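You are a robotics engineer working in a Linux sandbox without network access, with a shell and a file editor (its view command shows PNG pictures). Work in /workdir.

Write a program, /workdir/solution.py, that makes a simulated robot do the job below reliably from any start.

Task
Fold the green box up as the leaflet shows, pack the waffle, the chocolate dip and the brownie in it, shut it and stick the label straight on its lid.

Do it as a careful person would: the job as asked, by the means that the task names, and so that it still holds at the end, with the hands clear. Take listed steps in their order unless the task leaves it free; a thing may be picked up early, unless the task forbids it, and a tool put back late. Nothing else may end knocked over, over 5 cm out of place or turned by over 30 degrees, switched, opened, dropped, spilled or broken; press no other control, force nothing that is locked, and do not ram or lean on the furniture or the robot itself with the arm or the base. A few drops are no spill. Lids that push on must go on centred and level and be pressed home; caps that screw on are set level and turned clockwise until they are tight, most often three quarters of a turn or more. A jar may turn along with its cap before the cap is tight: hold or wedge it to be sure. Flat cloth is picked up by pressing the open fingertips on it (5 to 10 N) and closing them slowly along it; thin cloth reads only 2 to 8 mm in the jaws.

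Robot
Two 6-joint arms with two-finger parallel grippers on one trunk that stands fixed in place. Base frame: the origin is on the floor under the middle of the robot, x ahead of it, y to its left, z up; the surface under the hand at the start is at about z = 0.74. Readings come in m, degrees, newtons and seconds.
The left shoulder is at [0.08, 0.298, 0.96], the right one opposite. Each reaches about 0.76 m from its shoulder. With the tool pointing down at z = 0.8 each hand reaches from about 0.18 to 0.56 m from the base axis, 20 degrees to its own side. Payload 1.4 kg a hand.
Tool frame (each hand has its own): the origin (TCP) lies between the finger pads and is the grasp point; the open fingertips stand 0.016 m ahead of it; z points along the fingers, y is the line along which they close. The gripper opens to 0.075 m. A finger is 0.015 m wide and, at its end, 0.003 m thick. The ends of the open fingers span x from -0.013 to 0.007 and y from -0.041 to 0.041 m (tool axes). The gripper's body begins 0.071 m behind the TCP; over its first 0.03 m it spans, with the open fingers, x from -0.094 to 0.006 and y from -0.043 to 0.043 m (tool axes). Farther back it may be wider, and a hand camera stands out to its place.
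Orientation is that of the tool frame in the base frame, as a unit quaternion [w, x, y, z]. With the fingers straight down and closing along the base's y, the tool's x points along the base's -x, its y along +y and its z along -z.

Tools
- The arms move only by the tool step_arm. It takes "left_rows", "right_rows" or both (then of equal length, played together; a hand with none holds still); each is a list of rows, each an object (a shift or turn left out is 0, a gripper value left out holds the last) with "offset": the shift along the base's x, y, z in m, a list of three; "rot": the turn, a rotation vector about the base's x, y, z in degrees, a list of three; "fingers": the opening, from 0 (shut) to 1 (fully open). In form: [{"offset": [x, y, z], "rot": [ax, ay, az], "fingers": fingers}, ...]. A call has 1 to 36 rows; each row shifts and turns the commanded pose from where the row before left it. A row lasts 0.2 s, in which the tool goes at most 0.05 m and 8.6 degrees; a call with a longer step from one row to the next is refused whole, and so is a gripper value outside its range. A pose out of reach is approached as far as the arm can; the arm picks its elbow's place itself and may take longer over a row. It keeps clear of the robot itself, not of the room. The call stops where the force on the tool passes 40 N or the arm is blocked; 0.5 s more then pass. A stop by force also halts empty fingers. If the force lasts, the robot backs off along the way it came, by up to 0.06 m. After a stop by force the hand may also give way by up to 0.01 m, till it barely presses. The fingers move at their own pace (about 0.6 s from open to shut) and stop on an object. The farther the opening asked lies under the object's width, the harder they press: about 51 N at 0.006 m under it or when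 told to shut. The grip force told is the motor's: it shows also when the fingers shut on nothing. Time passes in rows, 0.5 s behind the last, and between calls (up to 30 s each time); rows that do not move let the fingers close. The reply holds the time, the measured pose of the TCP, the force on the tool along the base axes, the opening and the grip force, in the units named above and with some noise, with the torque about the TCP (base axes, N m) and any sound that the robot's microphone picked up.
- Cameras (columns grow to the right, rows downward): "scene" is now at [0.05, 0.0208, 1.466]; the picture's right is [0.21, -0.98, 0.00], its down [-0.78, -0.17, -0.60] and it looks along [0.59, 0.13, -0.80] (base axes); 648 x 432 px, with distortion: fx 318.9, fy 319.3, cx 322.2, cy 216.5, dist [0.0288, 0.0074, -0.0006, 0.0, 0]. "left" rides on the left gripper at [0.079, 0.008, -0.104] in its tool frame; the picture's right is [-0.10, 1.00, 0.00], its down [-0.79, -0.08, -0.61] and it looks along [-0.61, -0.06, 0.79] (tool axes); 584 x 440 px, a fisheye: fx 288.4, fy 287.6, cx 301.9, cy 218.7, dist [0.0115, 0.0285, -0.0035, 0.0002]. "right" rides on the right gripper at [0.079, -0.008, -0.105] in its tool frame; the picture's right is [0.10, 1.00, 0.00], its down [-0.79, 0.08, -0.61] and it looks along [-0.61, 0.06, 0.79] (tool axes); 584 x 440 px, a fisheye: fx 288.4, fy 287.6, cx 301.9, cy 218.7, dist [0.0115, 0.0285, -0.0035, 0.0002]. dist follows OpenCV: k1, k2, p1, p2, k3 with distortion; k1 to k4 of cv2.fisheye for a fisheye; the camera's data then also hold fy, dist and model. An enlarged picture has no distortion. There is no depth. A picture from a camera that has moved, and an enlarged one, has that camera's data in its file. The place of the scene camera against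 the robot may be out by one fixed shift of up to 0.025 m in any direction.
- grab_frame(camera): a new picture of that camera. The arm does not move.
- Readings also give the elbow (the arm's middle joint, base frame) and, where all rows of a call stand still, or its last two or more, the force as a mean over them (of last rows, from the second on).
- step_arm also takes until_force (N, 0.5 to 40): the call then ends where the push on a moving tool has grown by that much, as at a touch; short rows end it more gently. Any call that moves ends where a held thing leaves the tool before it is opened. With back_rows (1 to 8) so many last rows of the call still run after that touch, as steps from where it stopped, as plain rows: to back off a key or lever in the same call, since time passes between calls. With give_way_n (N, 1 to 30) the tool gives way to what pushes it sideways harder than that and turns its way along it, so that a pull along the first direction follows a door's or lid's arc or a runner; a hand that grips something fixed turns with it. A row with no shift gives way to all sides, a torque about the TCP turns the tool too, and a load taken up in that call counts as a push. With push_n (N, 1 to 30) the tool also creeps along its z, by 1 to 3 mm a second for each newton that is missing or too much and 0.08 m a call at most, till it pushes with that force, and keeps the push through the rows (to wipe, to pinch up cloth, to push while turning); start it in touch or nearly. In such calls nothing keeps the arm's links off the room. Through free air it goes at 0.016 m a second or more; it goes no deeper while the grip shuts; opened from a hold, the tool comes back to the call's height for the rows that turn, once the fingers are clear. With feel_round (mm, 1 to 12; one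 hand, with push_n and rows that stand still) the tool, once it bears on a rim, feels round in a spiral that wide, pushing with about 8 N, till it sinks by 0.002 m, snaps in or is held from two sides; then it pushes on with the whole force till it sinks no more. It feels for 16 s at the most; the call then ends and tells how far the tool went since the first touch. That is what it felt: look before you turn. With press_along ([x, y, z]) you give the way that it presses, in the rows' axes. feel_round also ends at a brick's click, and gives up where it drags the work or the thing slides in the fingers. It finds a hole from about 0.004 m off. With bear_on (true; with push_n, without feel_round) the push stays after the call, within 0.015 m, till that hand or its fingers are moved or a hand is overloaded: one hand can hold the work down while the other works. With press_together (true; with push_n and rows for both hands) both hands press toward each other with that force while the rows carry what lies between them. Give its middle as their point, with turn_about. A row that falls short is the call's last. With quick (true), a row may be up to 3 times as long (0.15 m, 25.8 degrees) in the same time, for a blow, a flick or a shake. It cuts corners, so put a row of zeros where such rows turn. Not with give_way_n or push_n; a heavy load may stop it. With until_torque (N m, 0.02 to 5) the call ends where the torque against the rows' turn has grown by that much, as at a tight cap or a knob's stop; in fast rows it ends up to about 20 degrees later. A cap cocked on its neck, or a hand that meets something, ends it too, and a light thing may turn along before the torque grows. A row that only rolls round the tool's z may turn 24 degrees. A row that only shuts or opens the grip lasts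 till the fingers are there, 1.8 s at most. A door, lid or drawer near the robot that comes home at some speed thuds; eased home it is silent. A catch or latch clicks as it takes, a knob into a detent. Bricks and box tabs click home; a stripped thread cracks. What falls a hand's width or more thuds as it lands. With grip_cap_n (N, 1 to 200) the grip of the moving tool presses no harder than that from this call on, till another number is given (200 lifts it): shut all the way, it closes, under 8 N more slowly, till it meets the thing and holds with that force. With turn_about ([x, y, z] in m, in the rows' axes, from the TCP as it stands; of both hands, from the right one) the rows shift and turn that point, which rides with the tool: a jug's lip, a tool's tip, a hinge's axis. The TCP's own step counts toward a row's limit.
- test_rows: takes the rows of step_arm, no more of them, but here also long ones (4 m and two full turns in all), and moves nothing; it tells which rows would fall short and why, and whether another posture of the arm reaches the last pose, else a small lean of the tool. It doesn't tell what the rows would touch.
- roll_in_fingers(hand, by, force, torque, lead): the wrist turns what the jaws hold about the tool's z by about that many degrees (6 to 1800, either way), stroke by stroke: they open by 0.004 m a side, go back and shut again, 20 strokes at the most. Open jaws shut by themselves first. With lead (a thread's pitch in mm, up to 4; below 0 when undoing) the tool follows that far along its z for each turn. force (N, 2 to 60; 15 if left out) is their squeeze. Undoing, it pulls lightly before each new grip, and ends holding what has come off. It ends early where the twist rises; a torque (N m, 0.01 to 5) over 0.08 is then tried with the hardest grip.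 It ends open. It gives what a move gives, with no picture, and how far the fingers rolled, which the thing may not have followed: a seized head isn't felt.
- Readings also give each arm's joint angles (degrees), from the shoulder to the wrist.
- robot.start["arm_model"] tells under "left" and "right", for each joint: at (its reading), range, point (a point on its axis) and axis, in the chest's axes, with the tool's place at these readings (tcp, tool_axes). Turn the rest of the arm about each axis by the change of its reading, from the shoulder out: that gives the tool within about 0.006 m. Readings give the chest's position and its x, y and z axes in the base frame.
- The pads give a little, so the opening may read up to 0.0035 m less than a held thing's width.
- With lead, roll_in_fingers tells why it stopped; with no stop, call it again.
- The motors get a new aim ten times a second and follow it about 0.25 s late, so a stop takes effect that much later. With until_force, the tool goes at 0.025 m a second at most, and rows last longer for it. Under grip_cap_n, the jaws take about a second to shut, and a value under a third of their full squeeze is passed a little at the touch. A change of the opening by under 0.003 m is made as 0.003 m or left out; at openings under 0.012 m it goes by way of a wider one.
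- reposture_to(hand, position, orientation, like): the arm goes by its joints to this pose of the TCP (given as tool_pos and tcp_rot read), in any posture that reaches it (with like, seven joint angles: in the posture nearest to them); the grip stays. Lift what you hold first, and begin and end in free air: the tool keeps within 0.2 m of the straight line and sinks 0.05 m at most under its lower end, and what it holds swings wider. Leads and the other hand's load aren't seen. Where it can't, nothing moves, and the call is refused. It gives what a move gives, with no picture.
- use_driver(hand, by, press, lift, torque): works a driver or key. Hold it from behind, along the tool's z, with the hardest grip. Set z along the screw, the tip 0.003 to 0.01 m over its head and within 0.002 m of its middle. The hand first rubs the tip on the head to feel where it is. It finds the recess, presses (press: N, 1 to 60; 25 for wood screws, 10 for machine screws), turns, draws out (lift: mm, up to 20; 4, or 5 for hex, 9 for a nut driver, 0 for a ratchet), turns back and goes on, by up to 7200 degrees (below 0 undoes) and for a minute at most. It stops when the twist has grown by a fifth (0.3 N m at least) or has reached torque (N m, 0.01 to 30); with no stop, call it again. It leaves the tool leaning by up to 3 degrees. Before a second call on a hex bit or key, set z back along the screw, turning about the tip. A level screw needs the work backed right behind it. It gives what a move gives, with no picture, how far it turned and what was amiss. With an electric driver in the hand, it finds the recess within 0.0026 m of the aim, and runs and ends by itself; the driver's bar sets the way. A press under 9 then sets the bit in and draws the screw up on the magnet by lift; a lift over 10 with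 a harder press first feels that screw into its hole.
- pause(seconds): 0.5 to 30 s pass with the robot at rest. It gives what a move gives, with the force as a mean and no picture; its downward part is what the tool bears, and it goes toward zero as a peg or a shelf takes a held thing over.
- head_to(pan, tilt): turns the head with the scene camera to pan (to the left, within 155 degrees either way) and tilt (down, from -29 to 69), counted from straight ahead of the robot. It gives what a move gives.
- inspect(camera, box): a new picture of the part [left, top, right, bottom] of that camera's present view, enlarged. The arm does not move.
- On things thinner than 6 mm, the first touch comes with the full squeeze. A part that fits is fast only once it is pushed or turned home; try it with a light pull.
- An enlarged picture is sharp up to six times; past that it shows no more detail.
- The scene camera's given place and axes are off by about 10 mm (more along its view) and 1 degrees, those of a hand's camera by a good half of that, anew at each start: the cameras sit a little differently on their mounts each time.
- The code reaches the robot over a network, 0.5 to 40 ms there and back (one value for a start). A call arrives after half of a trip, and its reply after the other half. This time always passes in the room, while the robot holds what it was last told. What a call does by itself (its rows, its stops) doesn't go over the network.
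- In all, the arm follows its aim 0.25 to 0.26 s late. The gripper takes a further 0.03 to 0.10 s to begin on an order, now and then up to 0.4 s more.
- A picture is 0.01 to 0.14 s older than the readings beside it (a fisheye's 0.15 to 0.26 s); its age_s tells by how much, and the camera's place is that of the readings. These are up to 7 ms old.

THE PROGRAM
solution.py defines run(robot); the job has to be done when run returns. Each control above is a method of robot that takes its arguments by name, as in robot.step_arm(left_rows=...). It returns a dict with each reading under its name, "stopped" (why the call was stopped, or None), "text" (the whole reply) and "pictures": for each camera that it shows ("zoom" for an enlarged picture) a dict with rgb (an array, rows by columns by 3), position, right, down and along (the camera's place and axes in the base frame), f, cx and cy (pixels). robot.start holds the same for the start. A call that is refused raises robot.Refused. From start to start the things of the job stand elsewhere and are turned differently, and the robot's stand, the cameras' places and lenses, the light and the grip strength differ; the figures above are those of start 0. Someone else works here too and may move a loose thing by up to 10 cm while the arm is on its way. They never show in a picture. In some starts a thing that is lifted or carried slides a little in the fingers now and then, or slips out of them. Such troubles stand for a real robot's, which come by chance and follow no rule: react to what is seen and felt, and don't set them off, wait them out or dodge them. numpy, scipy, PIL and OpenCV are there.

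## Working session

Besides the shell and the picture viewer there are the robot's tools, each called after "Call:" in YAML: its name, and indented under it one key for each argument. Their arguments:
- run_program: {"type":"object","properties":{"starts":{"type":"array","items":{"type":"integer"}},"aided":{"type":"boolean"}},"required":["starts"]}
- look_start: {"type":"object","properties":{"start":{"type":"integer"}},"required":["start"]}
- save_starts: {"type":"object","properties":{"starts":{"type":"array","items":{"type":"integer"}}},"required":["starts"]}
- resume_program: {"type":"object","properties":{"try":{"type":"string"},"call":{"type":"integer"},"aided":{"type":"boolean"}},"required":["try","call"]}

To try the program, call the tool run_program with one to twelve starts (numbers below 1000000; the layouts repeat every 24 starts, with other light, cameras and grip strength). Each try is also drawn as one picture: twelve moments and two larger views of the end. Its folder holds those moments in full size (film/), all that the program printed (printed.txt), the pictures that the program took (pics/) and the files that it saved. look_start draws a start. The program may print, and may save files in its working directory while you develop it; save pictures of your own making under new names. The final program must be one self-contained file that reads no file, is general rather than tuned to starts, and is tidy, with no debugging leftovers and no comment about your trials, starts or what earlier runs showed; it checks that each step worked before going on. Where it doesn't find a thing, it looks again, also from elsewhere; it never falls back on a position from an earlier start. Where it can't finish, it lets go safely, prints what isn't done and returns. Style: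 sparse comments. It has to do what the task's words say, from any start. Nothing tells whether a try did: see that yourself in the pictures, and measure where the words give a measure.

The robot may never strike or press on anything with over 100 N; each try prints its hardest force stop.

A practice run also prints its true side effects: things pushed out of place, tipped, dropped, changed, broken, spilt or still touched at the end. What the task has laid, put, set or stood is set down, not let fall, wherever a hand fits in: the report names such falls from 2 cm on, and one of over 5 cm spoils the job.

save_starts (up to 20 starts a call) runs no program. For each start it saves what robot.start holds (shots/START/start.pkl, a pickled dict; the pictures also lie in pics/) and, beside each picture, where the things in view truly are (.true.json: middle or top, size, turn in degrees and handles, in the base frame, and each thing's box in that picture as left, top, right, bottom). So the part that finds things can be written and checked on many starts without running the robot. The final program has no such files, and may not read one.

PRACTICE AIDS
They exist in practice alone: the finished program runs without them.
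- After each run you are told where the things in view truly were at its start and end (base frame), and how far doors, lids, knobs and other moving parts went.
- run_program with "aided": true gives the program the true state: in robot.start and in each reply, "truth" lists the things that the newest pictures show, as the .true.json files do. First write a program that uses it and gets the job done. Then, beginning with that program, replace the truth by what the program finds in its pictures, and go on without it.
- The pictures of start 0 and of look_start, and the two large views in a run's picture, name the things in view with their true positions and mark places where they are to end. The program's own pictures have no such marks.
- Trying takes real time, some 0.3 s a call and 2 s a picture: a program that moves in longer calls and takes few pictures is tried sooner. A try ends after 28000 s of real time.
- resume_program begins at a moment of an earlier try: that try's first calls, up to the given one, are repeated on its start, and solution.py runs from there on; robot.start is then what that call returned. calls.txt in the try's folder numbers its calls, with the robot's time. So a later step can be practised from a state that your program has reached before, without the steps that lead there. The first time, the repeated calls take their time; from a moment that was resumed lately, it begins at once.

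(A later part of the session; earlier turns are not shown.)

View /workdir/tmp/out.jpg

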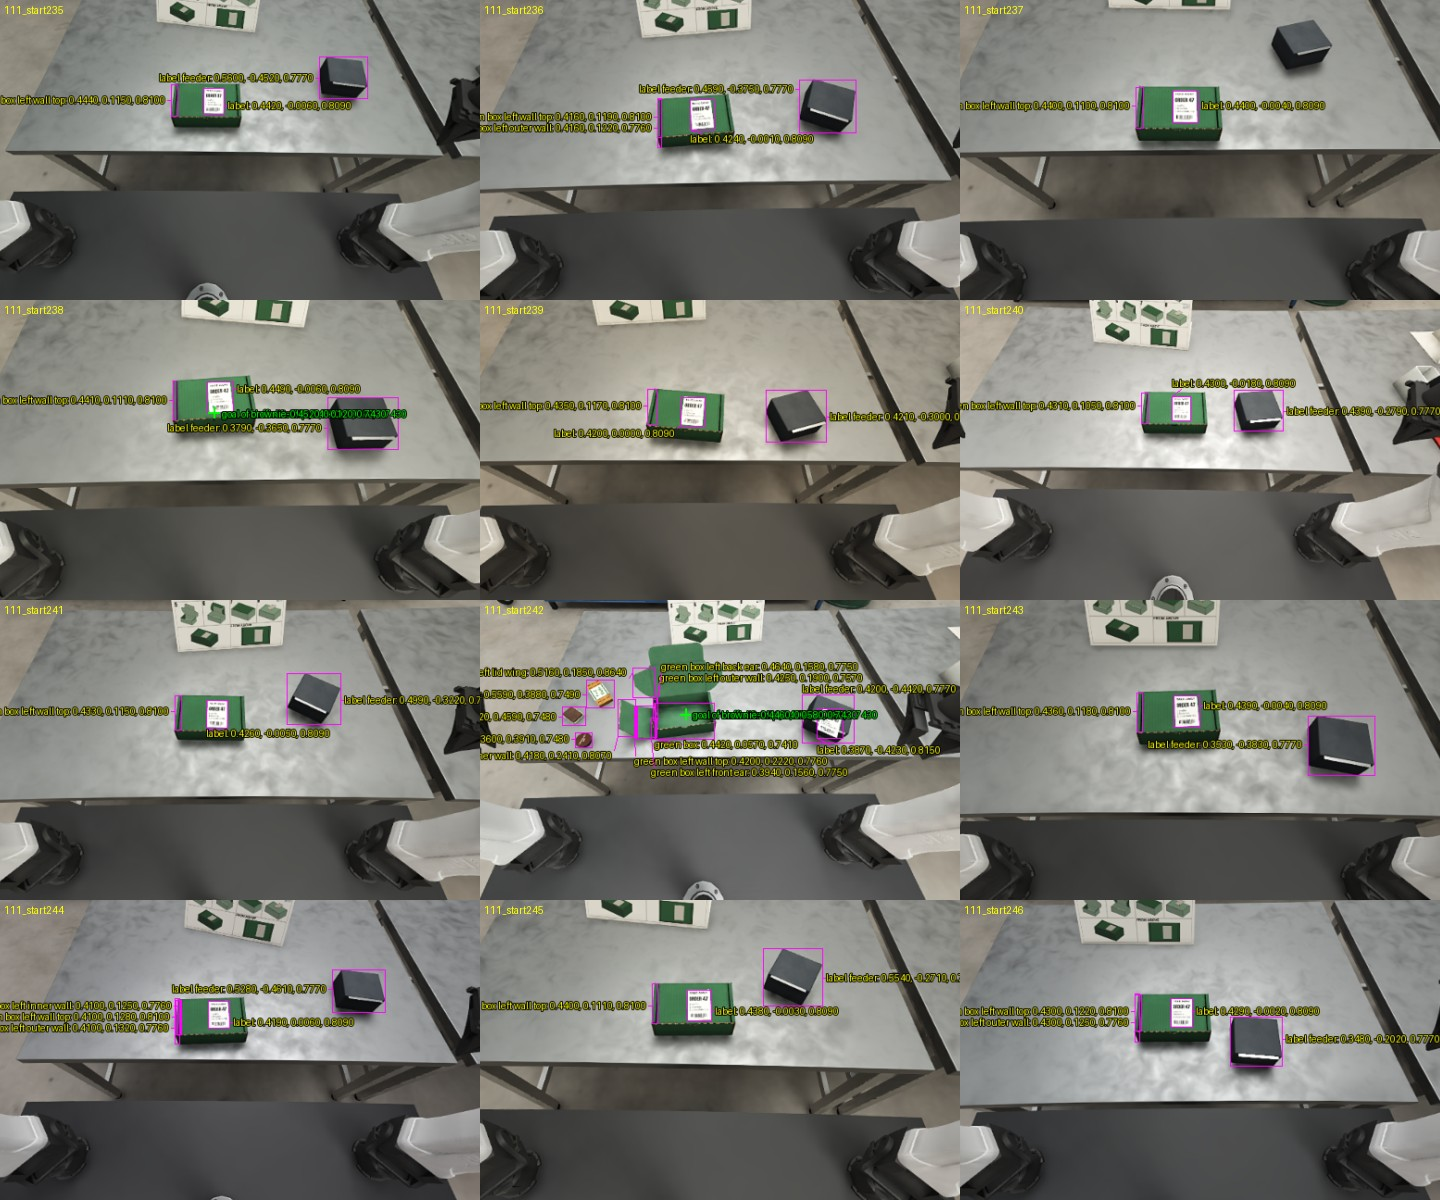

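```bash
cd /workdir && sed -n 1,100p src/80_main.py && sed -n 283,375p src/60_fold.py
```

```text
# ---------------------------------------------------------------- the whole job

class Job(Labeller):
    def until(self, step, arm, crease, low, high=360, tries=10, hold=None):
        """Repeats a step, with the other hand holding the box, till this crease is seen between these angles."""
        for self.attempt in range(tries):
            if low < self.angles[crease] < high:
                return
            (hold or self.hold)(self.other(arm))
            self.trying(step, arm)
            self.park([arm])
            self.look(crease)
        if not low < self.angles[crease] < high:
            raise Trouble("the box's %s panel stays at %.0f degrees" % (crease, self.angles[crease]))

    def fold_left(self):
        L, R = self.arms
        self.until(self.crease_back_ear, L, "bearL", 83)
        if self.angles["front"] < 40:
            self.until(self.lift_front_ear, L, "fearL", 12)
            self.until(self.lift_front_wall, L, "front", 15, tries=2)
            self.until(self.flatten_front_ear, L, "fearL", -90, 15)
        self.mark("wall20")
        if self.angles["fearL"] < 45:
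            self.until(self.overbend_front_wall, L, "front", 83)
        self.until(self.crease_front_ear, L, "fearL", 84)
        self.until(self.lift_side, L, "outerL", 22)
        self.let_go(R)
        self.park([R])

    def fold_right(self):
        R = self.right
        self.until(self.crease_back_ear, R, "bearR", 83)
        self.until(self.crease_front_ear, R, "fearR", 84)
        self.until(self.lift_side, R, "outerR", 22)
        with suppress(Trouble):
            self.until(self.right_front_wall, R, "front", 84.5, 90.5, tries=4)

    def lock_side(self, arm):
        """Rolls a side in till both of its tabs are heard to click."""
        c, holder = "LR"[arm.side > 0], self.other(arm)
        for _ in range(5):
            if arm is self.left:
                self.hold_side(holder, 14, 24)
            done = self.trying(self.roll_side, arm)
            if done:
                self.release(arm, 0.022 if self.clicks >= 2 else 0.04)
            self.park([arm])
            if done and self.clicks >= 2:
                return self.note_locked(c)
            if arm is self.left:
                self.release(holder)
                self.park([holder])
            self.look("outer%s top%s inner%s" % (c, c, c))
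        raise Trouble("the %s side is not locked" % arm.hand)

    def note_locked(self, c):
        self.locked |= {name + c for name in ("outer", "top", "inner", "fear", "bear")}
        if {"outerL", "outerR"} <= self.locked:
            self.locked |= {"front", "back"}
        self.angles.update(dict.fromkeys(self.locked, 90.0), rocked=False)

    def stand_back_wall(self):
        """Ends with the back wall upright in the left hand."""
        L, R = self.arms
        for _ in range(4):
            self.hold(R, (-8, 3, 0), (-0.7, 0.6, -1))
            gripping = self.trying(self.raise_back_wall, L)
            self.release(R, 0, 0.12)
            self.park([R])
            self.look("back")
            if gripping and self.trying(self.trim_back_wall, L) and self.angles["back"] > 83:
                return
            self.release(L, back=0.07)
            self.park([L])
            self.look("back", "bearL")
        raise Trouble("the back wall is not up")

    def lock_sides(self):
        L, R = self.arms
        if L.load.any():
            self.let_go(L)
            self.park([L])
        if "outerR" not in self.locked:
            self.stand_back_wall()
            self.mark("free")
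            self.lock_side(R)
            self.release(L, 0.017, 0.07)
            self.park([L])
            self.look("outerL")
        self.mark("right")
        if "outerL" not in self.locked:
            self.lock_side(L)
        self.retire(R)
        self.look()

    def turn_for_packing(self):
        self.hold_side(self.left)
        self.turn_box(self.left, self.packing_place)
        self.release(self.left)
        self.go({arm: [clear, raised(clear, 0.05)]}, step=0.012)

    def roll_side(self, arm):
        """One fingertip pushes the side up and over; the other keeps the outer wall upright while the flap goes in."""
        s, c, holder = arm.side, "LR"[arm.side > 0], self.other(arm)
        hold, self.clicks = holder.load * [0, 0, 1], 0

        def tip(a, z, lean, width):
            return self.at((s * a, 18, z), (-s * tan(lean), tan(36), -1), finger=(-s, 0, 0), width=width / 1000)

        def about(centre, radius, angle, lean, width):
            return (*np.add(centre, polar(angle, radius)), lean, width)

        held = holder.chain.ik(holder.told, holder.aim)[0]
        least = next((lean for lean in range(-10, 0) if self.apart({arm: arm.comfort(tip(64, 16, lean, 50))[0], holder: held}) > 0.023), 0)
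        first, (a, z) = self.angles["outer" + c], self.side_edge(s)
        fresh = first + self.angles["top" + c] + self.angles["inner" + c] < 105
        if fresh:
            now = (a + 103.3 + 15, z - 20, 15, 14) if first < 62 else about((108, 0), 112, 75, 27, 54)
            stages = [([about((108, 0), 112, w, np.interp(w, [45, 80], [15, 30]), np.interp(w, [45, 90], [14, 62]))
                        for w in np.linspace(min(first + 8, 80), 90, 6)], 1.5, 0),
                      ([about((104, 68), 43, w, lean, 62) for w, lean in ((105, 34), (120, 40), (135, 45))], 3, 2)]
        else:
            x, z = polar(first, 68)
            now = (103.3 + max(a + 12, x - 30), max(z - 20, 12) + 49.5, 45, 70)
            stages = [([about(np.add((103.3, 0), polar(w, 52)), 70, 135, 45, 70) for w in np.linspace(first - 5, 84, 5)], 5, 0)]
        # Pressed near its root, the flap bends at the upper crease, which lets the tabs drop later.
        stages += [([(70, 87, 45, 48)], 8, 3), ([(76, 73, 38, 36)], 7, 8), ([(74, 63, 28, 34), (69, 50, 16, 37)], 6, 7),
                   ([(60, 34, 5, 45), (57, 24, max(-2, least), 49), (64, 16, least, 50)], 3, 3)]
        note("least", least)
        self.approach(arm, tip(*now), now[3] / 1000 / OPEN, clear=0.16, tolerance=None)
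        for points, inward, down in stages:
            rows, now = ramp([now] + points, (7, 7, 3, 4)), points[-1]
            push = self.force(-s * inward, 0, -down) * (1 if fresh else 0.4)
            self.play({arm: [tip(*row) for row in rows]}, [row[3] / 1000 / OPEN for row in rows],
                      {arm: push, holder: hold - push * [0.5, 0.5, 0]}, grip_cap_n=200)
            self.trace("roll", arm)
            if arm.lag[2] < -0.022 or np.linalg.norm(arm.lag) > 0.025:
                raise Stopped("the side doesn't roll in")
        self.bear({arm: [0, 0, -2], holder: hold}, 2)
        self.grip(arm, 0.0, grip_cap_n=35)
        self.trace("shut", arm)
        for _ in range(2):
            if 0.017 < arm.width < 0.036:
                # The tabs are caught on the floor: squeeze again, lower down.
                self.grip(arm, (arm.width + 0.008) / OPEN, grip_cap_n=200)
                self.go({arm: [tip(64, 10, least, 50)] * 3}, step=0.004, loads={arm: [0, 0, -9]})
                self.bear({arm: np.zeros(3)}, 2)
                self.grip(arm, 0.0)
                self.trace("again", arm)
        if not 0.006 < arm.width < 0.026:
            raise Stopped("the side wall is not between the jaws")
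        self.grip(arm, 0.0, grip_cap_n=10)
        self.go({arm: tip(75, 22, 0, 50)}, step=0.004, turn=3, loads={arm: np.zeros(3)})
        self.bear({arm: [0, 0, -13]})
        self.trace("down %s" % self.clicks, arm)
        self.press_ridge(arm)

    def press_ridge(self, arm):
        """Leans the jaws along the double wall till the palm presses its ridge and the tabs go home."""
        def astride(z):
            return self.at((arm.side * 100, 30, z), (0, tan(45), -1))

        self.grip(arm, 0.0, grip_cap_n=5)
        self.go({arm: astride(17)}, step=0.006, turn=3, loads={arm: np.zeros(3)})
        self.trace("leaned %s" % self.clicks, arm)
        arm.contact = PALM
        for newtons in (12, 19, 25, 30):
            self.go({arm: [astride(10)] * 3}, step=0.003, loads={arm: [0, 0, -newtons]})
            self.trace("palm %s" % self.clicks, arm)
            if arm.force[2] > 30:
                break
        load = arm.load
        for _ in range(3):
            if self.clicks < 2:
                # The tabs stand beside their slots: squeeze them over.
                self.go({arm: [astride(19)] * 2}, step=0.003, loads={arm: np.zeros(3)})
                self.grip(arm, 0.0, grip_cap_n=45)
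                self.trace("again", arm)
            elif arm.squeeze < 9:
                break
            # The inner wall slides home only once the jaws let go of it.
            self.go({arm: [astride(10)] * 3}, step=0.003, loads={arm: 0.7 * load})
            self.grip(arm, (arm.width + 0.0035) / OPEN)
            self.bear({arm: load}, 3)
            self.trace("palm %s" % self.clicks, arm)
```

View /workdir/runs/111_start242/film.png

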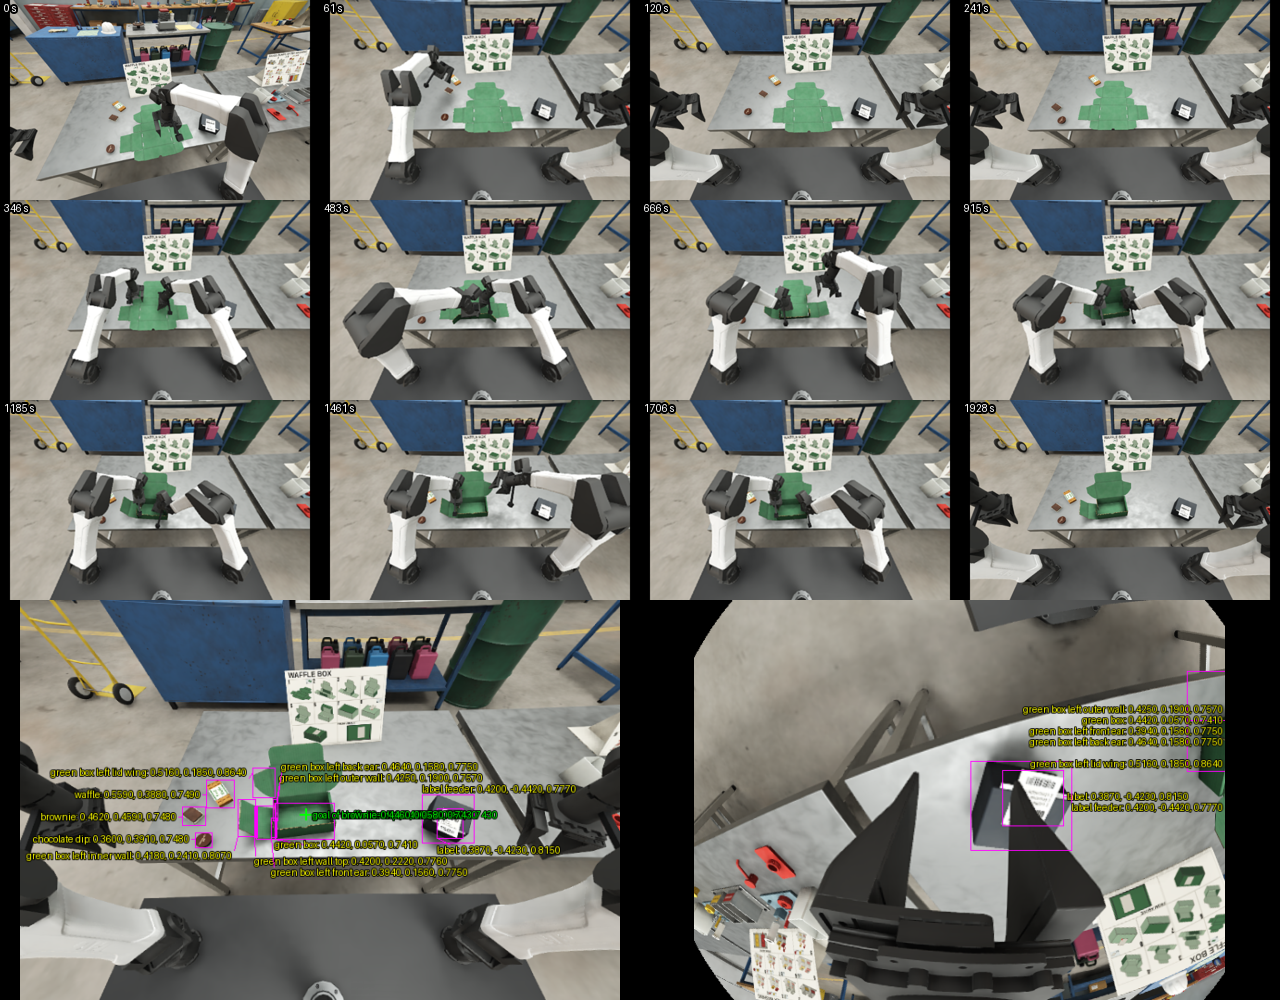

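```bash
cd /workdir && head -c 600 runs/111_start242/calls.txt; echo; grep -n -i "click\|stop" runs/111_start242/calls.txt | cut -c1-220 | head -30; grep -n "clicks" solution.py
```

```text
1 2.9 s step_arm
2 4.0 s head_to
3 4.0 s grab_frame
4 7.7 s step_arm
5 7.7 s grab_frame
6 9.7 s step_arm
7 9.7 s grab_frame
8 11.7 s step_arm
9 11.7 s grab_frame
10 13.4 s step_arm
11 13.5 s grab_frame
12 15.4 s step_arm
13 15.5 s grab_frame
14 17.4 s step_arm
15 17.5 s grab_frame
16 19.8 s step_arm
17 19.8 s grab_frame
18 22.2 s step_arm
19 22.2 s grab_frame
20 23.8 s step_arm
21 23.8 s grab_frame
22 28.4 s step_arm
23 32.1 s step_arm
24 32.1 s grab_frame
25 34.1 s step_arm
26 34.1 s grab_frame
27 36.1 s step_arm
28 36.1 s grab_frame
29 38.1 s step_arm
30 38.1 s grab_frame
31 40.2 s step_arm

591:        self.clicks = 0
604:        self.clicks += sum(row.count("click") for row in reply["text"].splitlines() if row.startswith("heard"))
2121:        hold, self.clicks = holder.load * [0, 0, 1], 0
2183:            if self.clicks < 2:
2550:                self.release(arm, 0.022 if self.clicks >= 2 else 0.04)
2552:            if done and self.clicks >= 2:
```

```bash
cd /workdir && ls runs/111_start242/pics | grep png | tr '\n' ' ' | cut -c1-3000; sed -n 215,275p src/80_main.py
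```

```text
000_left.png 000_right.png 000_scene.png 003_scene.png 005_left.png 008_left.png 010_left.png 012_left.png 015_left.png 017_left.png 019_left.png 022_left.png 024_left.png 028_right.png 031_right.png 033_right.png 035_right.png 038_right.png 040_right.png 042_right.png 045_right.png 047_right.png 050_scene.png 051_zoom.png 052_zoom.png 053_scene.png 057_left.png 083_zoom.png 084_scene.png 088_left.png 1000_zoom.png 1015_zoom.png 1021_zoom.png 1039_zoom.png 1084_zoom.png 111_zoom.png 1125_zoom.png 112_scene.png 1165_zoom.png 1206_zoom.png 1247_zoom.png 125_scene.png 126_zoom.png 127_scene.png 136_scene.png 137_zoom.png 138_scene.png 144_left.png 169_zoom.png 170_scene.png 174_left.png 197_zoom.png 198_scene.png 204_left.png 215_zoom.png 216_scene.png 219_left.png 242_zoom.png 243_scene.png 254_scene.png 255_zoom.png 256_scene.png 262_zoom.png 277_zoom.png 290_zoom.png 303_zoom.png 314_zoom.png 320_zoom.png 336_zoom.png 352_zoom.png 365_zoom.png 379_zoom.png 391_zoom.png 402_zoom.png 412_zoom.png 427_zoom.png 440_zoom.png 455_zoom.png 466_zoom.png 476_zoom.png 485_zoom.png 508_zoom.png 510_zoom.png 542_zoom.png 583_zoom.png 623_zoom.png 659_zoom.png 695_zoom.png 702_zoom.png 717_zoom.png 725_zoom.png 752_zoom.png 759_zoom.png 766_zoom.png 783_zoom.png 828_zoom.png 871_zoom.png 914_zoom.png 954_zoom.png 995_zoom.png 
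        raise Trouble("the label is not on the lid")

    def let_all_go(self):
        for arm in self.arms:
            with suppress(Trouble, self.robot.Refused):
                self.retire(arm)

    def persist(self, step):
        """Does a step; after trouble, both hands let go and it is taken up again from what is then seen."""
        for tries in range(3):
            try:
                if tries and self.B is not None:
                    self.look(*self.unseen, *["back"] * int("back" not in self.locked and self.angles["back"] > 20))
                return step()
            except (Trouble, self.robot.Refused, ValueError, LookupError, cv2.error) as trouble:
                note("TROUBLE", trouble, re.findall(r", in (\w+)", traceback.format_exc()))
                self.let_all_go()
                if tries == 2:
                    raise Trouble(trouble)

    def work(self):
        tasks = {"fold the box": (self.get_bearings, self.survey, self.choose_place, self.arrange, self.fold_left, self.fold_right, self.lock_sides),
                 "pack the food": (self.turn_for_packing, self.pack_food),
                 "shut the box": (self.fold_wings, self.shut_lid),
                 "stick the label on": (self.stick_label,)}
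        for k, steps in enumerate(tasks.values()):
            try:
                for step in steps:
                    self.persist(step)
            except Trouble as trouble:
                print("Not done: %s (%s)." % (", ".join(list(tasks)[k:]), trouble))
                return
        print("The box is packed, shut and labelled.")
```

```bash
cd /workdir && python3 - <<'E'
from PIL import Image
names=[508,510,542,583,623,659,695,702,1247]
ims=[Image.open(f'runs/111_start242/pics/{n}_zoom.png').convert('RGB') for n in names]
print([i.size for i in ims])
W,H=600,420
o=Image.new('RGB',(3*W,3*H))
for k,i in enumerate(ims):
    i.thumbnail((W,H)); o.paste(i,((k%3)*W,(k//3)*H))
o.save('tmp/out.jpg',quality=88)
E
awk '$1>=470 && $1<=600 {printf "%s:%s:%s ", $1,$2,substr($4,1,4)}' runs/111_start242/calls.txt; echo
```

```text
[(648, 436), (648, 436), (648, 436), (648, 436), (648, 436), (648, 436), (648, 436), (648, 436), (648, 436)]
470:783.5:step 471:785.9:step 472:786.9:step 473:789.3:step 474:790.4:step 475:791.6:step 476:792.9:step 477:794.3:step 478:795.4:step 479:796.9:step 480:798.5:step 481:799.6:step 482:800.8:step 483:802.1:step 484:802.9:step 485:804.0:step 486:805.2:step 487:806.5:step 488:807.6:step 489:811.2:step 490:812.7:step 491:813.8:step 492:813.9:insp 493:818.5:step 494:820.7:step 495:823.9:step 496:825.6:step 497:827.0:step 498:829.3:step 499:831.7:step 500:832.6:step 501:835.2:step 502:836.3:step 503:837.5:step 504:838.8:step 505:840.1:step 506:841.3:step 507:842.8:step 508:844.4:step 509:845.5:step 510:847.2:step 511:848.4:step 512:850.3:step 513:851.5:step 514:852.6:step 515:854.4:step 516:855.9:step 517:857.0:step 518:859.0:step 519:860.1:step 520:861.2:step 521:863.1:step 522:864.6:step 523:865.8:step 524:867.7:step 525:868.9:step 526:870.0:step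 527:871.5:step 528:872.9:step 529:874.0:step 530:877.6:step 531:877.6:insp 532:882.6:step 533:884.8:step 534:887.7:step 535:889.5:step 536:890.8:step 537:893.2:step 538:895.5:step 539:896.5:step 540:899.0:step 541:900.1:step 542:901.3:step 543:903.1:step 544:904.5:step 545:905.6:step 546:907.1:step 547:908.7:step 548:909.8:step 549:911.6:step 550:912.7:step 551:914.7:step 552:915.8:step 553:917.0:step 554:918.7:step 555:920.0:step 556:921.2:step 557:923.1:step 558:924.2:step 559:925.4:step 560:927.1:step 561:928.5:step 562:929.6:step 563:931.5:step 564:932.7:step 565:933.8:step 566:935.4:step 567:936.7:step 568:937.8:step 569:941.4:step 570:941.5:insp 571:946.2:step 572:948.4:step 573:951.3:step 574:953.1:step 575:954.4:step 576:956.8:step 577:959.7:step 578:960.6:step 579:963.0:step 580:964.6:step 581:965.7:step 582:967.6:step 583:968.9:step 584:970.1:step 585:971.6:step 586:973.2:step 587:974.3:step 588:976.0:step 589:977.2:step 590:979.1:step 591:980.3:step 592:981.4:step 593:983.1:step 594:984.5:step 595:985.6:step 596:987.6:step 597:988.3:step 598:989.5:step 599:990.6:step 600:991.9:step 
```

View /workdir/tmp/out.jpg

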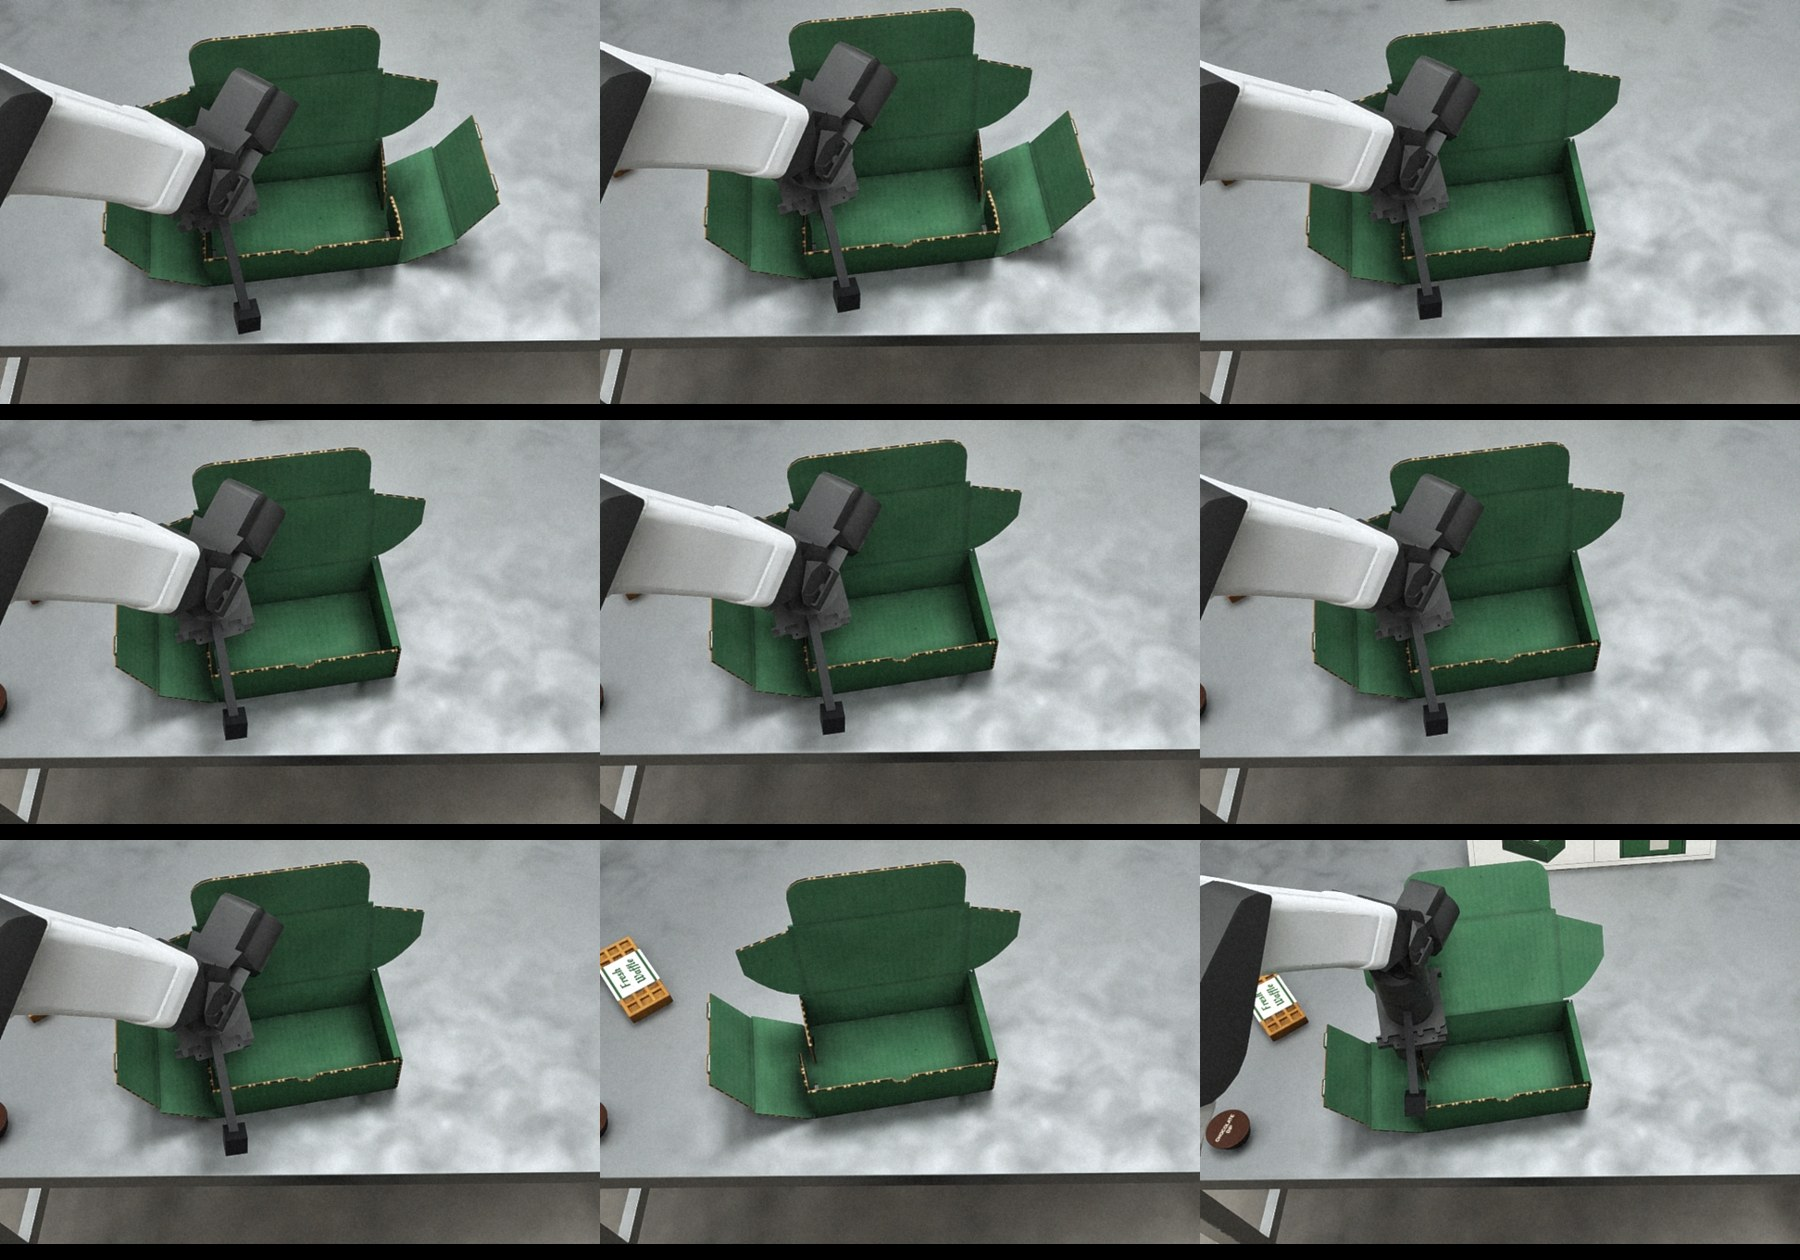

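```bash
cd /workdir && awk '$1>=455 && $1<=493 {printf "%s:%s:%s(%.1f) ", $1,$2,substr($4,1,4),$2-p} {p=$2}' runs/111_start242/calls.txt; echo; sed -n 585,760p solution.py
```

```text
455:756.4:step(1.4) 456:757.5:step(1.1) 457:758.9:step(1.4) 458:762.5:step(3.6) 459:762.5:insp(0.0) 460:764.4:step(1.9) 461:764.4:insp(0.0) 462:765.8:step(1.4) 463:766.9:step(1.1) 464:769.7:step(2.8) 465:771.6:step(1.9) 466:775.8:step(4.2) 467:778.0:step(2.2) 468:779.3:step(1.3) 469:780.7:step(1.4) 470:783.5:step(2.8) 471:785.9:step(2.4) 472:786.9:step(1.0) 473:789.3:step(2.4) 474:790.4:step(1.1) 475:791.6:step(1.2) 476:792.9:step(1.3) 477:794.3:step(1.4) 478:795.4:step(1.1) 479:796.9:step(1.5) 480:798.5:step(1.6) 481:799.6:step(1.1) 482:800.8:step(1.2) 483:802.1:step(1.3) 484:802.9:step(0.8) 485:804.0:step(1.1) 486:805.2:step(1.2) 487:806.5:step(1.3) 488:807.6:step(1.1) 489:811.2:step(3.6) 490:812.7:step(1.5) 491:813.8:step(1.1) 492:813.9:insp(0.1) 493:818.5:step(4.6) 
    """The robot: plays paths of true tool poses on either or both arms."""

    def __init__(self, robot):
        self.robot = robot
        self.left, self.right = self.arms = [Arm(robot.start, hand) for hand in HANDS]
        self.reply = robot.start
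        self.clicks = 0
        self.adrift = set()

    def other(self, arm):
        return self.right if arm is self.left else self.left

    def apart(self, joints):
        """The room between the two arms, with these joints for either."""
        left, right = (arm.balls(joints.get(arm, arm.aim)) for arm in self.arms)
        return (np.linalg.norm(left[:, None] - right, axis=-1) - BALLS[:, 4, None] - BALLS[:, 4]).min()

    def take(self, reply):
        self.reply = reply
        self.clicks += sum(row.count("click") for row in reply["text"].splitlines() if row.startswith("heard"))
        for arm in self.arms:
            arm.read(reply)

    def send(self, commands, skips=8, **options):
        """commands: {arm: [(commanded pose, fingers), ...]}, all equally long. Rows that fall short are skipped."""
        tracks = {arm: [(arm.told, None)] for arm in commands}
        for stage in zip(*commands.values()):
            gaps = [gap(track[-1][0], T) for track, (T, _) in zip(tracks.values(), stage)]
            n = int(max(max(1, np.ceil(d / 0.049), np.ceil(a / 8.4)) for d, a in gaps))
            for track, (T, fingers) in zip(tracks.values(), stage):
                track += [(blend(track[-1][0], T, (i + 1) / n), fingers) for i in range(n)]
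        total = len(track) - 1
        count = min(total, 36)
        self.take(self.robot.step_arm(**{arm.hand + "_rows": [as_row(A, *b) for (A, _), b in zip(track, track[1:count + 1])]
                                         for arm, track in tracks.items()}, **options))
        if self.reply["stopped"]:
            self.adrift |= {*HANDS}
        if "left the tool" in (self.reply["stopped"] or "") and skips:
            row = min(int(re.search(r"row (\d+)", self.reply["stopped"] + " row 1")[1]), total)
            rest = {arm: tracks[arm][row:] if arm in tracks else [(arm.told, None)] * (total + 1 - row) for arm in self.arms}
            for arm in self.arms:
                arm.told = read_pose(self.reply, arm.hand)
            return self.send(rest, skips - 1, **options)
        if self.reply["stopped"]:
            why, holding = self.reply["stopped"], {arm: (arm.goal, 0.8 * arm.load) for arm in self.arms if arm not in commands}
            for arm in self.arms:
                arm.restart(self.reply)
            for arm, (T, load) in holding.items():
                if load.any():
                    self.play({arm: [T] * 3}, loads={arm: load})
            raise Stopped(why)
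        short = {hand: (int(row), 1000 * float(d) + float(a)) for hand, row, d, a in SHORTFALL.findall(self.reply["text"])}
        self.adrift |= {*short}
        count = min([count] + [row for row, _ in short.values()])
        for arm, track in tracks.items():
            before, arm.told = track[count - 1][0], track[count][0]
            if arm.hand in short:
                arm.told = blend(arm.told, before, min(1.0, short[arm.hand][1] / (gap(before, arm.told) @ np.array([1000, 1]) + 0.01)))
        if short and not skips:
            for arm in commands:
                arm.restart(self.reply)
                arm.told = tracks[arm][count - 1][0]
            raise Stopped("the arms can't follow a path")
        if count < total:
            self.send({arm: track[count + 1:] for arm, track in tracks.items()}, skips - bool(short), **options)

    def find_aim(self, arm):
        """After a stop or a detour the robot's aim is not quite known; it lies midway between where small swings end."""
        if arm.hand in self.adrift or np.abs(arm.aim - PLAY * arm.way - arm.q).max() > np.radians(2.2):
            ends, swing = [], 1.5 * FRICTION + 0.005
            self.adrift.discard(arm.hand)
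            for ways in ((-1, -1, 1, 1), (-1, -1)):
                self.send({arm: [(arm.chain.fk(arm.aim + way * swing), None) for way in ways]})
                ends.append(arm.q)
            arm.told, arm.aim = arm.chain.fk(np.mean(ends, 0) - swing), arm.q.copy()
            arm.way, arm.trim = -np.ones(6), np.zeros(6)

    def allowed(self, moves):
        """Whether the robot finds room between its own parts for these moves (arm, pose, load), one after the other."""
        twins, rows = {arm: copy(arm) for arm in self.arms}, {hand + "_rows": [] for hand in HANDS}
        for mover, T, load in moves:
            for arm, twin in twins.items():
                before = twin.told
                if arm is mover:
                    twin.aim = twin.nearest(T, twin.posture(T))
                    with suppress(Trouble):
                        twin.told = twin.step_to(T, np.asarray(load, float))
                rows[arm.hand + "_rows"].append(as_row(before, twin.told, None))
        text = self.robot.test_rows(**rows)["text"]
        return "other arm" not in text and "robot's body" not in text

    def play(self, paths, fingers=None, loads={}, ease=2.0, **options):
        """paths: {arm: [true poses]}, one pose a row; the shorter one waits at its end. Loads change evenly."""
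        n = max(len(p) for p in paths.values())
        commands, before = {}, [dict(vars(arm)) for arm in self.arms]
        for arm in {*paths, *loads}:
            path = list(paths.get(arm, [arm.goal]))
            path += path[-1:] * (n - len(path))
            f = fingers.get(arm) if isinstance(fingers, dict) else fingers if arm in paths else None
            forces = np.linspace(arm.load, np.asarray(loads.get(arm, arm.load), float), n + 1)[1:]
            try:
                steps = [arm.step_to(T, load, ease) for T, load in zip(path, forces)]
            except Trouble:
                for each, state in zip(self.arms, before):
                    vars(each).update(state)
                raise
            commands[arm] = list(zip(steps, f if np.ndim(f) else [f] * n))
        self.send(commands, **options)

    def bear(self, loads, rows=4):
        self.play({arm: [arm.goal] * rows for arm in loads}, loads=loads)

    def settle(self, arms, tolerance=0.001):
        """Joints that stick and slip hunt round their aim, so less is asked with each try."""
        for k in range(7):
            late = [arm for arm in arms if gap(arm.T, arm.goal)[0] > tolerance + 0.0006 * k]
            if not late:
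                break
            self.send({arm: [(arm.correct(), None)] * 2 for arm in late})

    def insist(self, arm, tolerance, newtons, tries=6):
        """Pushes harder, up to this force, till the fingertips are at their goal; False if they don't get there."""
        for _ in range(tries):
            if np.linalg.norm(arm.lag) < tolerance:
                break
            J = arm.chain.jacobian(arm.q)[1][:3]
            load = arm.load + 0.6 * np.linalg.solve(J * SOFTNESS @ J.T, arm.lag)
            self.bear({arm: load * min(1.0, newtons / np.linalg.norm(load))}, 2)
        return np.linalg.norm(arm.lag) < tolerance

    def go(self, goals, fingers=None, step=0.035, turn=6.5, tolerance=None, **options):
        """goals: {arm: pose or list of poses}, joined by straight lines."""
        paths = {arm: through(arm.goal, g if isinstance(g, list) else [g], step, turn) for arm, g in goals.items()}
        self.play(paths, fingers, **options)
        if tolerance:
            self.settle(list(goals), tolerance)

    def grip(self, arm, fingers, **options):
        for _ in range(3):
            before = arm.width
            self.send({arm: [(arm.told, fingers)] * 3}, **options)
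            if abs(arm.width - before) < 0.002 or abs(arm.width - fingers * OPEN) < 0.004:
                break


# ---------------------------------------------------------------- finding the blank, calibrating

def square(size):
    return np.ones((size, size), np.uint8)


def find_shape(view, layer, z, outlines, turns, where=None, against=None, cell=0.003):
    """How well these outlines match the layer at their best place on the plane z, and that place on the table.

    The layer should be 1 within them and 0 round them, or within the outlines `against`."""
    def drawn(polygons, yaw):
        shape = np.zeros((2 * half + 1,) * 2, np.uint8)
        for P in polygons:
            cv2.fillPoly(shape, [np.round(((P @ rz(yaw).T)[:, :2] / cell + half) * 8).astype(np.int32)], 1, shift=3)
        return shape.astype(np.float32)

    half = int(np.linalg.norm(np.concatenate(outlines), axis=1).max() / cell) + 5
    xs, ys = np.meshgrid(np.arange(0.05, 1.05, cell), np.arange(-0.7, 0.8, cell))
    P = np.stack([xs, ys, 0 * xs + z], -1)
    pixels = view.project(P)
    seen = (view.sample(layer, pixels) * view.within(pixels)).astype(np.float32)
    allowed, found = np.uint8(where(P) if where else xs > 0), []
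    for yaw in turns:
        shape = drawn(outlines, yaw)
        stencil = shape - (drawn(against, yaw) if against else cv2.dilate(shape, square(7)) - shape)
        _, most, _, (col, row) = cv2.minMaxLoc(cv2.filter2D(seen, -1, stencil / shape.sum(), borderType=cv2.BORDER_CONSTANT), allowed)
        found.append((most, pose([xs[row, col], ys[row, col], TABLE], rz(yaw))))
    return max(found, key=lambda f: f[0])


def find_blank(view):
```

```bash
cd /workdir && grep -n "def look" -A48 solution.py | sed -n 1,110p; grep -n "def trying" -A16 solution.py; grep -n "def release" -A16 solution.py
```

```text
1399:    def look(self, *creases):
1400-        """Finds the box's place and shape anew, after these creases have been worked on."""
1401-        groups = [group for name in creases for group in MOVES_WITH.get(name, [name])]
1402-        self.flat -= {*" ".join(groups).split()}
1403-        self.unseen = ()
1404-        if self.sight(groups):
1405-            return
1406-        for _ in range(2):
1407-            view, before = self.scene(), self.B
1408-            self.B = Sighting(view, *self.hidden(view)).locate(self.B, self.angles, 45, range(-60, 61, 5))
1409-            if self.sight(groups):
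1410-                return
1411-            self.B = before
1412-            self.park([arm for arm in self.arms if not arm.load.any()])
1413-        self.unseen = creases
1414-        raise Trouble("the box can't be made out")
1415-
1416-    def get_bearings(self):
1417-        self.calibrate()
1418-        B = self.B
1419-        self.look()
1420-        if gap(B, self.B)[0] < 0.006:
1421-            self.correct_scene(B @ inv(self.B))
1422-            self.B = B
1423-        self.table_front = table_edge(self.wide, 0, np.arange(0.45, 0.15, -0.003), np.arange(-0.4, 0.5, 0.01))
1424-        self.table_left = table_edge(self.wide, 1, np.arange(0.45, 0.8, 0.003), np.arange(0.4, 0.75, 0.01))
1425-
1426-    def on_table(self, P):
1427-        return (P[..., 0] > self.table_front) & (P[..., 0] < 0.9) & (P[..., 1] < self.table_left) & (P[..., 1] > -0.58)
1428-
1429-    def views(self):
1430-        """Scene pictures: the usual one first, then, if more are asked for, with the head turned."""
1431-        yield self.scene()
1432-        try:
1433-            for pan in (25, -25):
1434-                self.robot.head_to(pan=pan, tilt=HEAD_TILT - 5)
1435-                yield self.scene()
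1436-        finally:
1437-            self.robot.head_to(pan=self.pan, tilt=HEAD_TILT)
1438-
1439-    def survey(self):
1440-        """Finds the box, the label on its feeder, and the food outside the box; hidden food keeps its last place."""
1441-        def outside(P):
1442-            return self.on_table(P) & ((distance(self.B, mm(206, 123), P) > 0.01) | ("front" not in self.locked))
1443-
1444-        self.look()
1445-        food, label = {}, None
1446-        for view in self.views():
1447-            food = {**find_food(view, outside), **food}
--
1469:    def look_closely(self, name):
1470-        """Where the left hand's camera sees this food; None unless that is about where it was expected."""
1471-        view, seen = self.hand_view(self.left), self.food[name]
1472-        expected = self.as_reached(name, seen)
1473-        step, F = MARKS[name].fit(view, food_layer(view, name), expected, self.own_fingers(self.left, view))
1474-        F = raised(F, TABLE - F[2, 3])
1475-        if step < 0.35 or gap(F, seen)[0] > 0.04:
1476-            del self.food[name]
1477-            return None
1478-        self.misses[name] = seen, F
1479-        return F if gap(F, expected)[0] < 0.016 else None
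1480-
1481:    def look_at_label(self, arm):
1482-        view = self.hand_view(arm)
1483-        step, F = MARKS["label"].fit(view, paper_layer(view, self.label[:3, 3]), self.label, self.own_fingers(arm, view))
1484-        if step < 0.15 + 14 * gap(F, self.label)[0] or gap(F, self.label)[0] > 0.025:
1485-            return False
1486-        self.label = F
1487-        return True
1488-
1489:    def look_at_top(self):
1490-        return self.zoom(apply(self.B, mm(*product((-130, 130), (-80, 80), (0, 70)))))
1491-
1492-    def filled(self):
1493-        """The area of the open box's floor that shows covered."""
1494-        view = self.look_at_top()
1495-        pixels = view.project(apply(self.B, patch(mm(176, 76), 0.002) + mm(0, 12, 17)))
1496-        area = 0.176 * 0.076 * np.mean(view.sample(view.greenness, pixels) < 0.08)
1497-        return area
1498-
1499-    def label_on_lid(self):
1500-        view, mark = self.look_at_top(), MARKS["label"]
1501-        layer = between(view.greenness, 0.2, 0.08)
1502-        match, F = find_shape(view, layer, self.B[2, 3] + LID_TOP, mark.patches, yaw_of(self.B) + np.arange(-90, 90, 5),
1503-                              lambda P: distance(self.B, mm(150, 80), P) < 0)
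1504-        if match > 0.45:
1505-            self.label = mark.fit(view, layer, raised(F, CARD + LID_TOP))[1]
1506-        return match > 0.45
1507-
1508-
1509-# ---------------------------------------------------------------- sliding the blank
1510-
1511-HUB = mm(0, 45, 0)
1512-# Near the panels' corners the table holds the blank least against a fingertip that presses on it.
1513-SPOTS = mm(*[(s * u, v, 0) for s in (-1, 1) for u, v in (
1514-    (88, -117), (90, -61), (90, 61), (82, 130), (76, 249), (175, 46), (175, -46), (128, 92), (128, -92), (120, 195))])
1515-
1516-
1517-class Slider(Watcher):
1518-    def to_feeder(self, P):
1519-        return np.minimum(distance(self.feeder, FEEDER, P), distance(self.feeder @ LABEL_ON_FEEDER, LABEL, P))
1520-
1521-    def pressing(self, arm, point):
1522-        ahead = np.interp(point[0], [0.31, 0.42], [-0.25, 0.1])
1523-        return arm.eased(tool(point, (ahead, 0.3 * arm.side, -1), (-1, 0, 0)), np.array([0, -1.0, 0]))
1524-
1525-    def drag_paths(self, route):
1526-        """The hands' paths for two spots of the blank, well apart, that they can follow along this route."""
1527-        tracks = np.array([apply(B, SPOTS) for B in [self.B] + through(self.B, route, 0.01, 3)])
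1528-        P = box_points(np.eye(4), self.angles)
1284:    def trying(self, step, *args):
1285-        """Does a step; where it is stopped or out of reach, the hands that made it draw back."""
1286-        busy = [arm for arm in args if isinstance(arm, Arm)] or self.arms
1287-        try:
1288-            step(*args)
1289-            return True
1290-        except Trouble:
1291-            for arm in busy:
1292-                for back in (0.06, 0.03):
1293-                    with suppress(Trouble):
1294-                        self.release(arm, 0.012, back)
1295-                        break
1296-            return False
1297-
1298-    def scene(self):
1299-        view = View(self.robot.grab_frame(camera="scene")["pictures"]["scene"])
1300-        view.T = self.scene_fix @ view.T
1269:    def release(self, arm, opening=0.022, back=0.09):
1270-        """Takes the load off, opens the jaws a little more and draws the hand back along the fingers."""
1271-        arm.contact = TIP
1272-        self.play({arm: [arm.T] * 3}, loads={arm: np.zeros(3)})
1273-        if opening:
1274-            self.grip(arm, min(1.0, (arm.width + opening) / OPEN), grip_cap_n=200)
1275-        self.go({arm: arm.goal @ pose([0, 0, -back])})
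1276-
1277-    def retire(self, arm):
1278-        """Lets go of what this hand holds, unless it is at rest, and takes it out of the way."""
1279-        if gap(arm.goal, self.rest_pose(arm))[0] > 0.03:
1280-            with suppress(Trouble):
1281-                self.release(arm)
1282-            self.park([arm])
1283-
1284-    def trying(self, step, *args):
1285-        """Does a step; where it is stopped or out of reach, the hands that made it draw back."""
```

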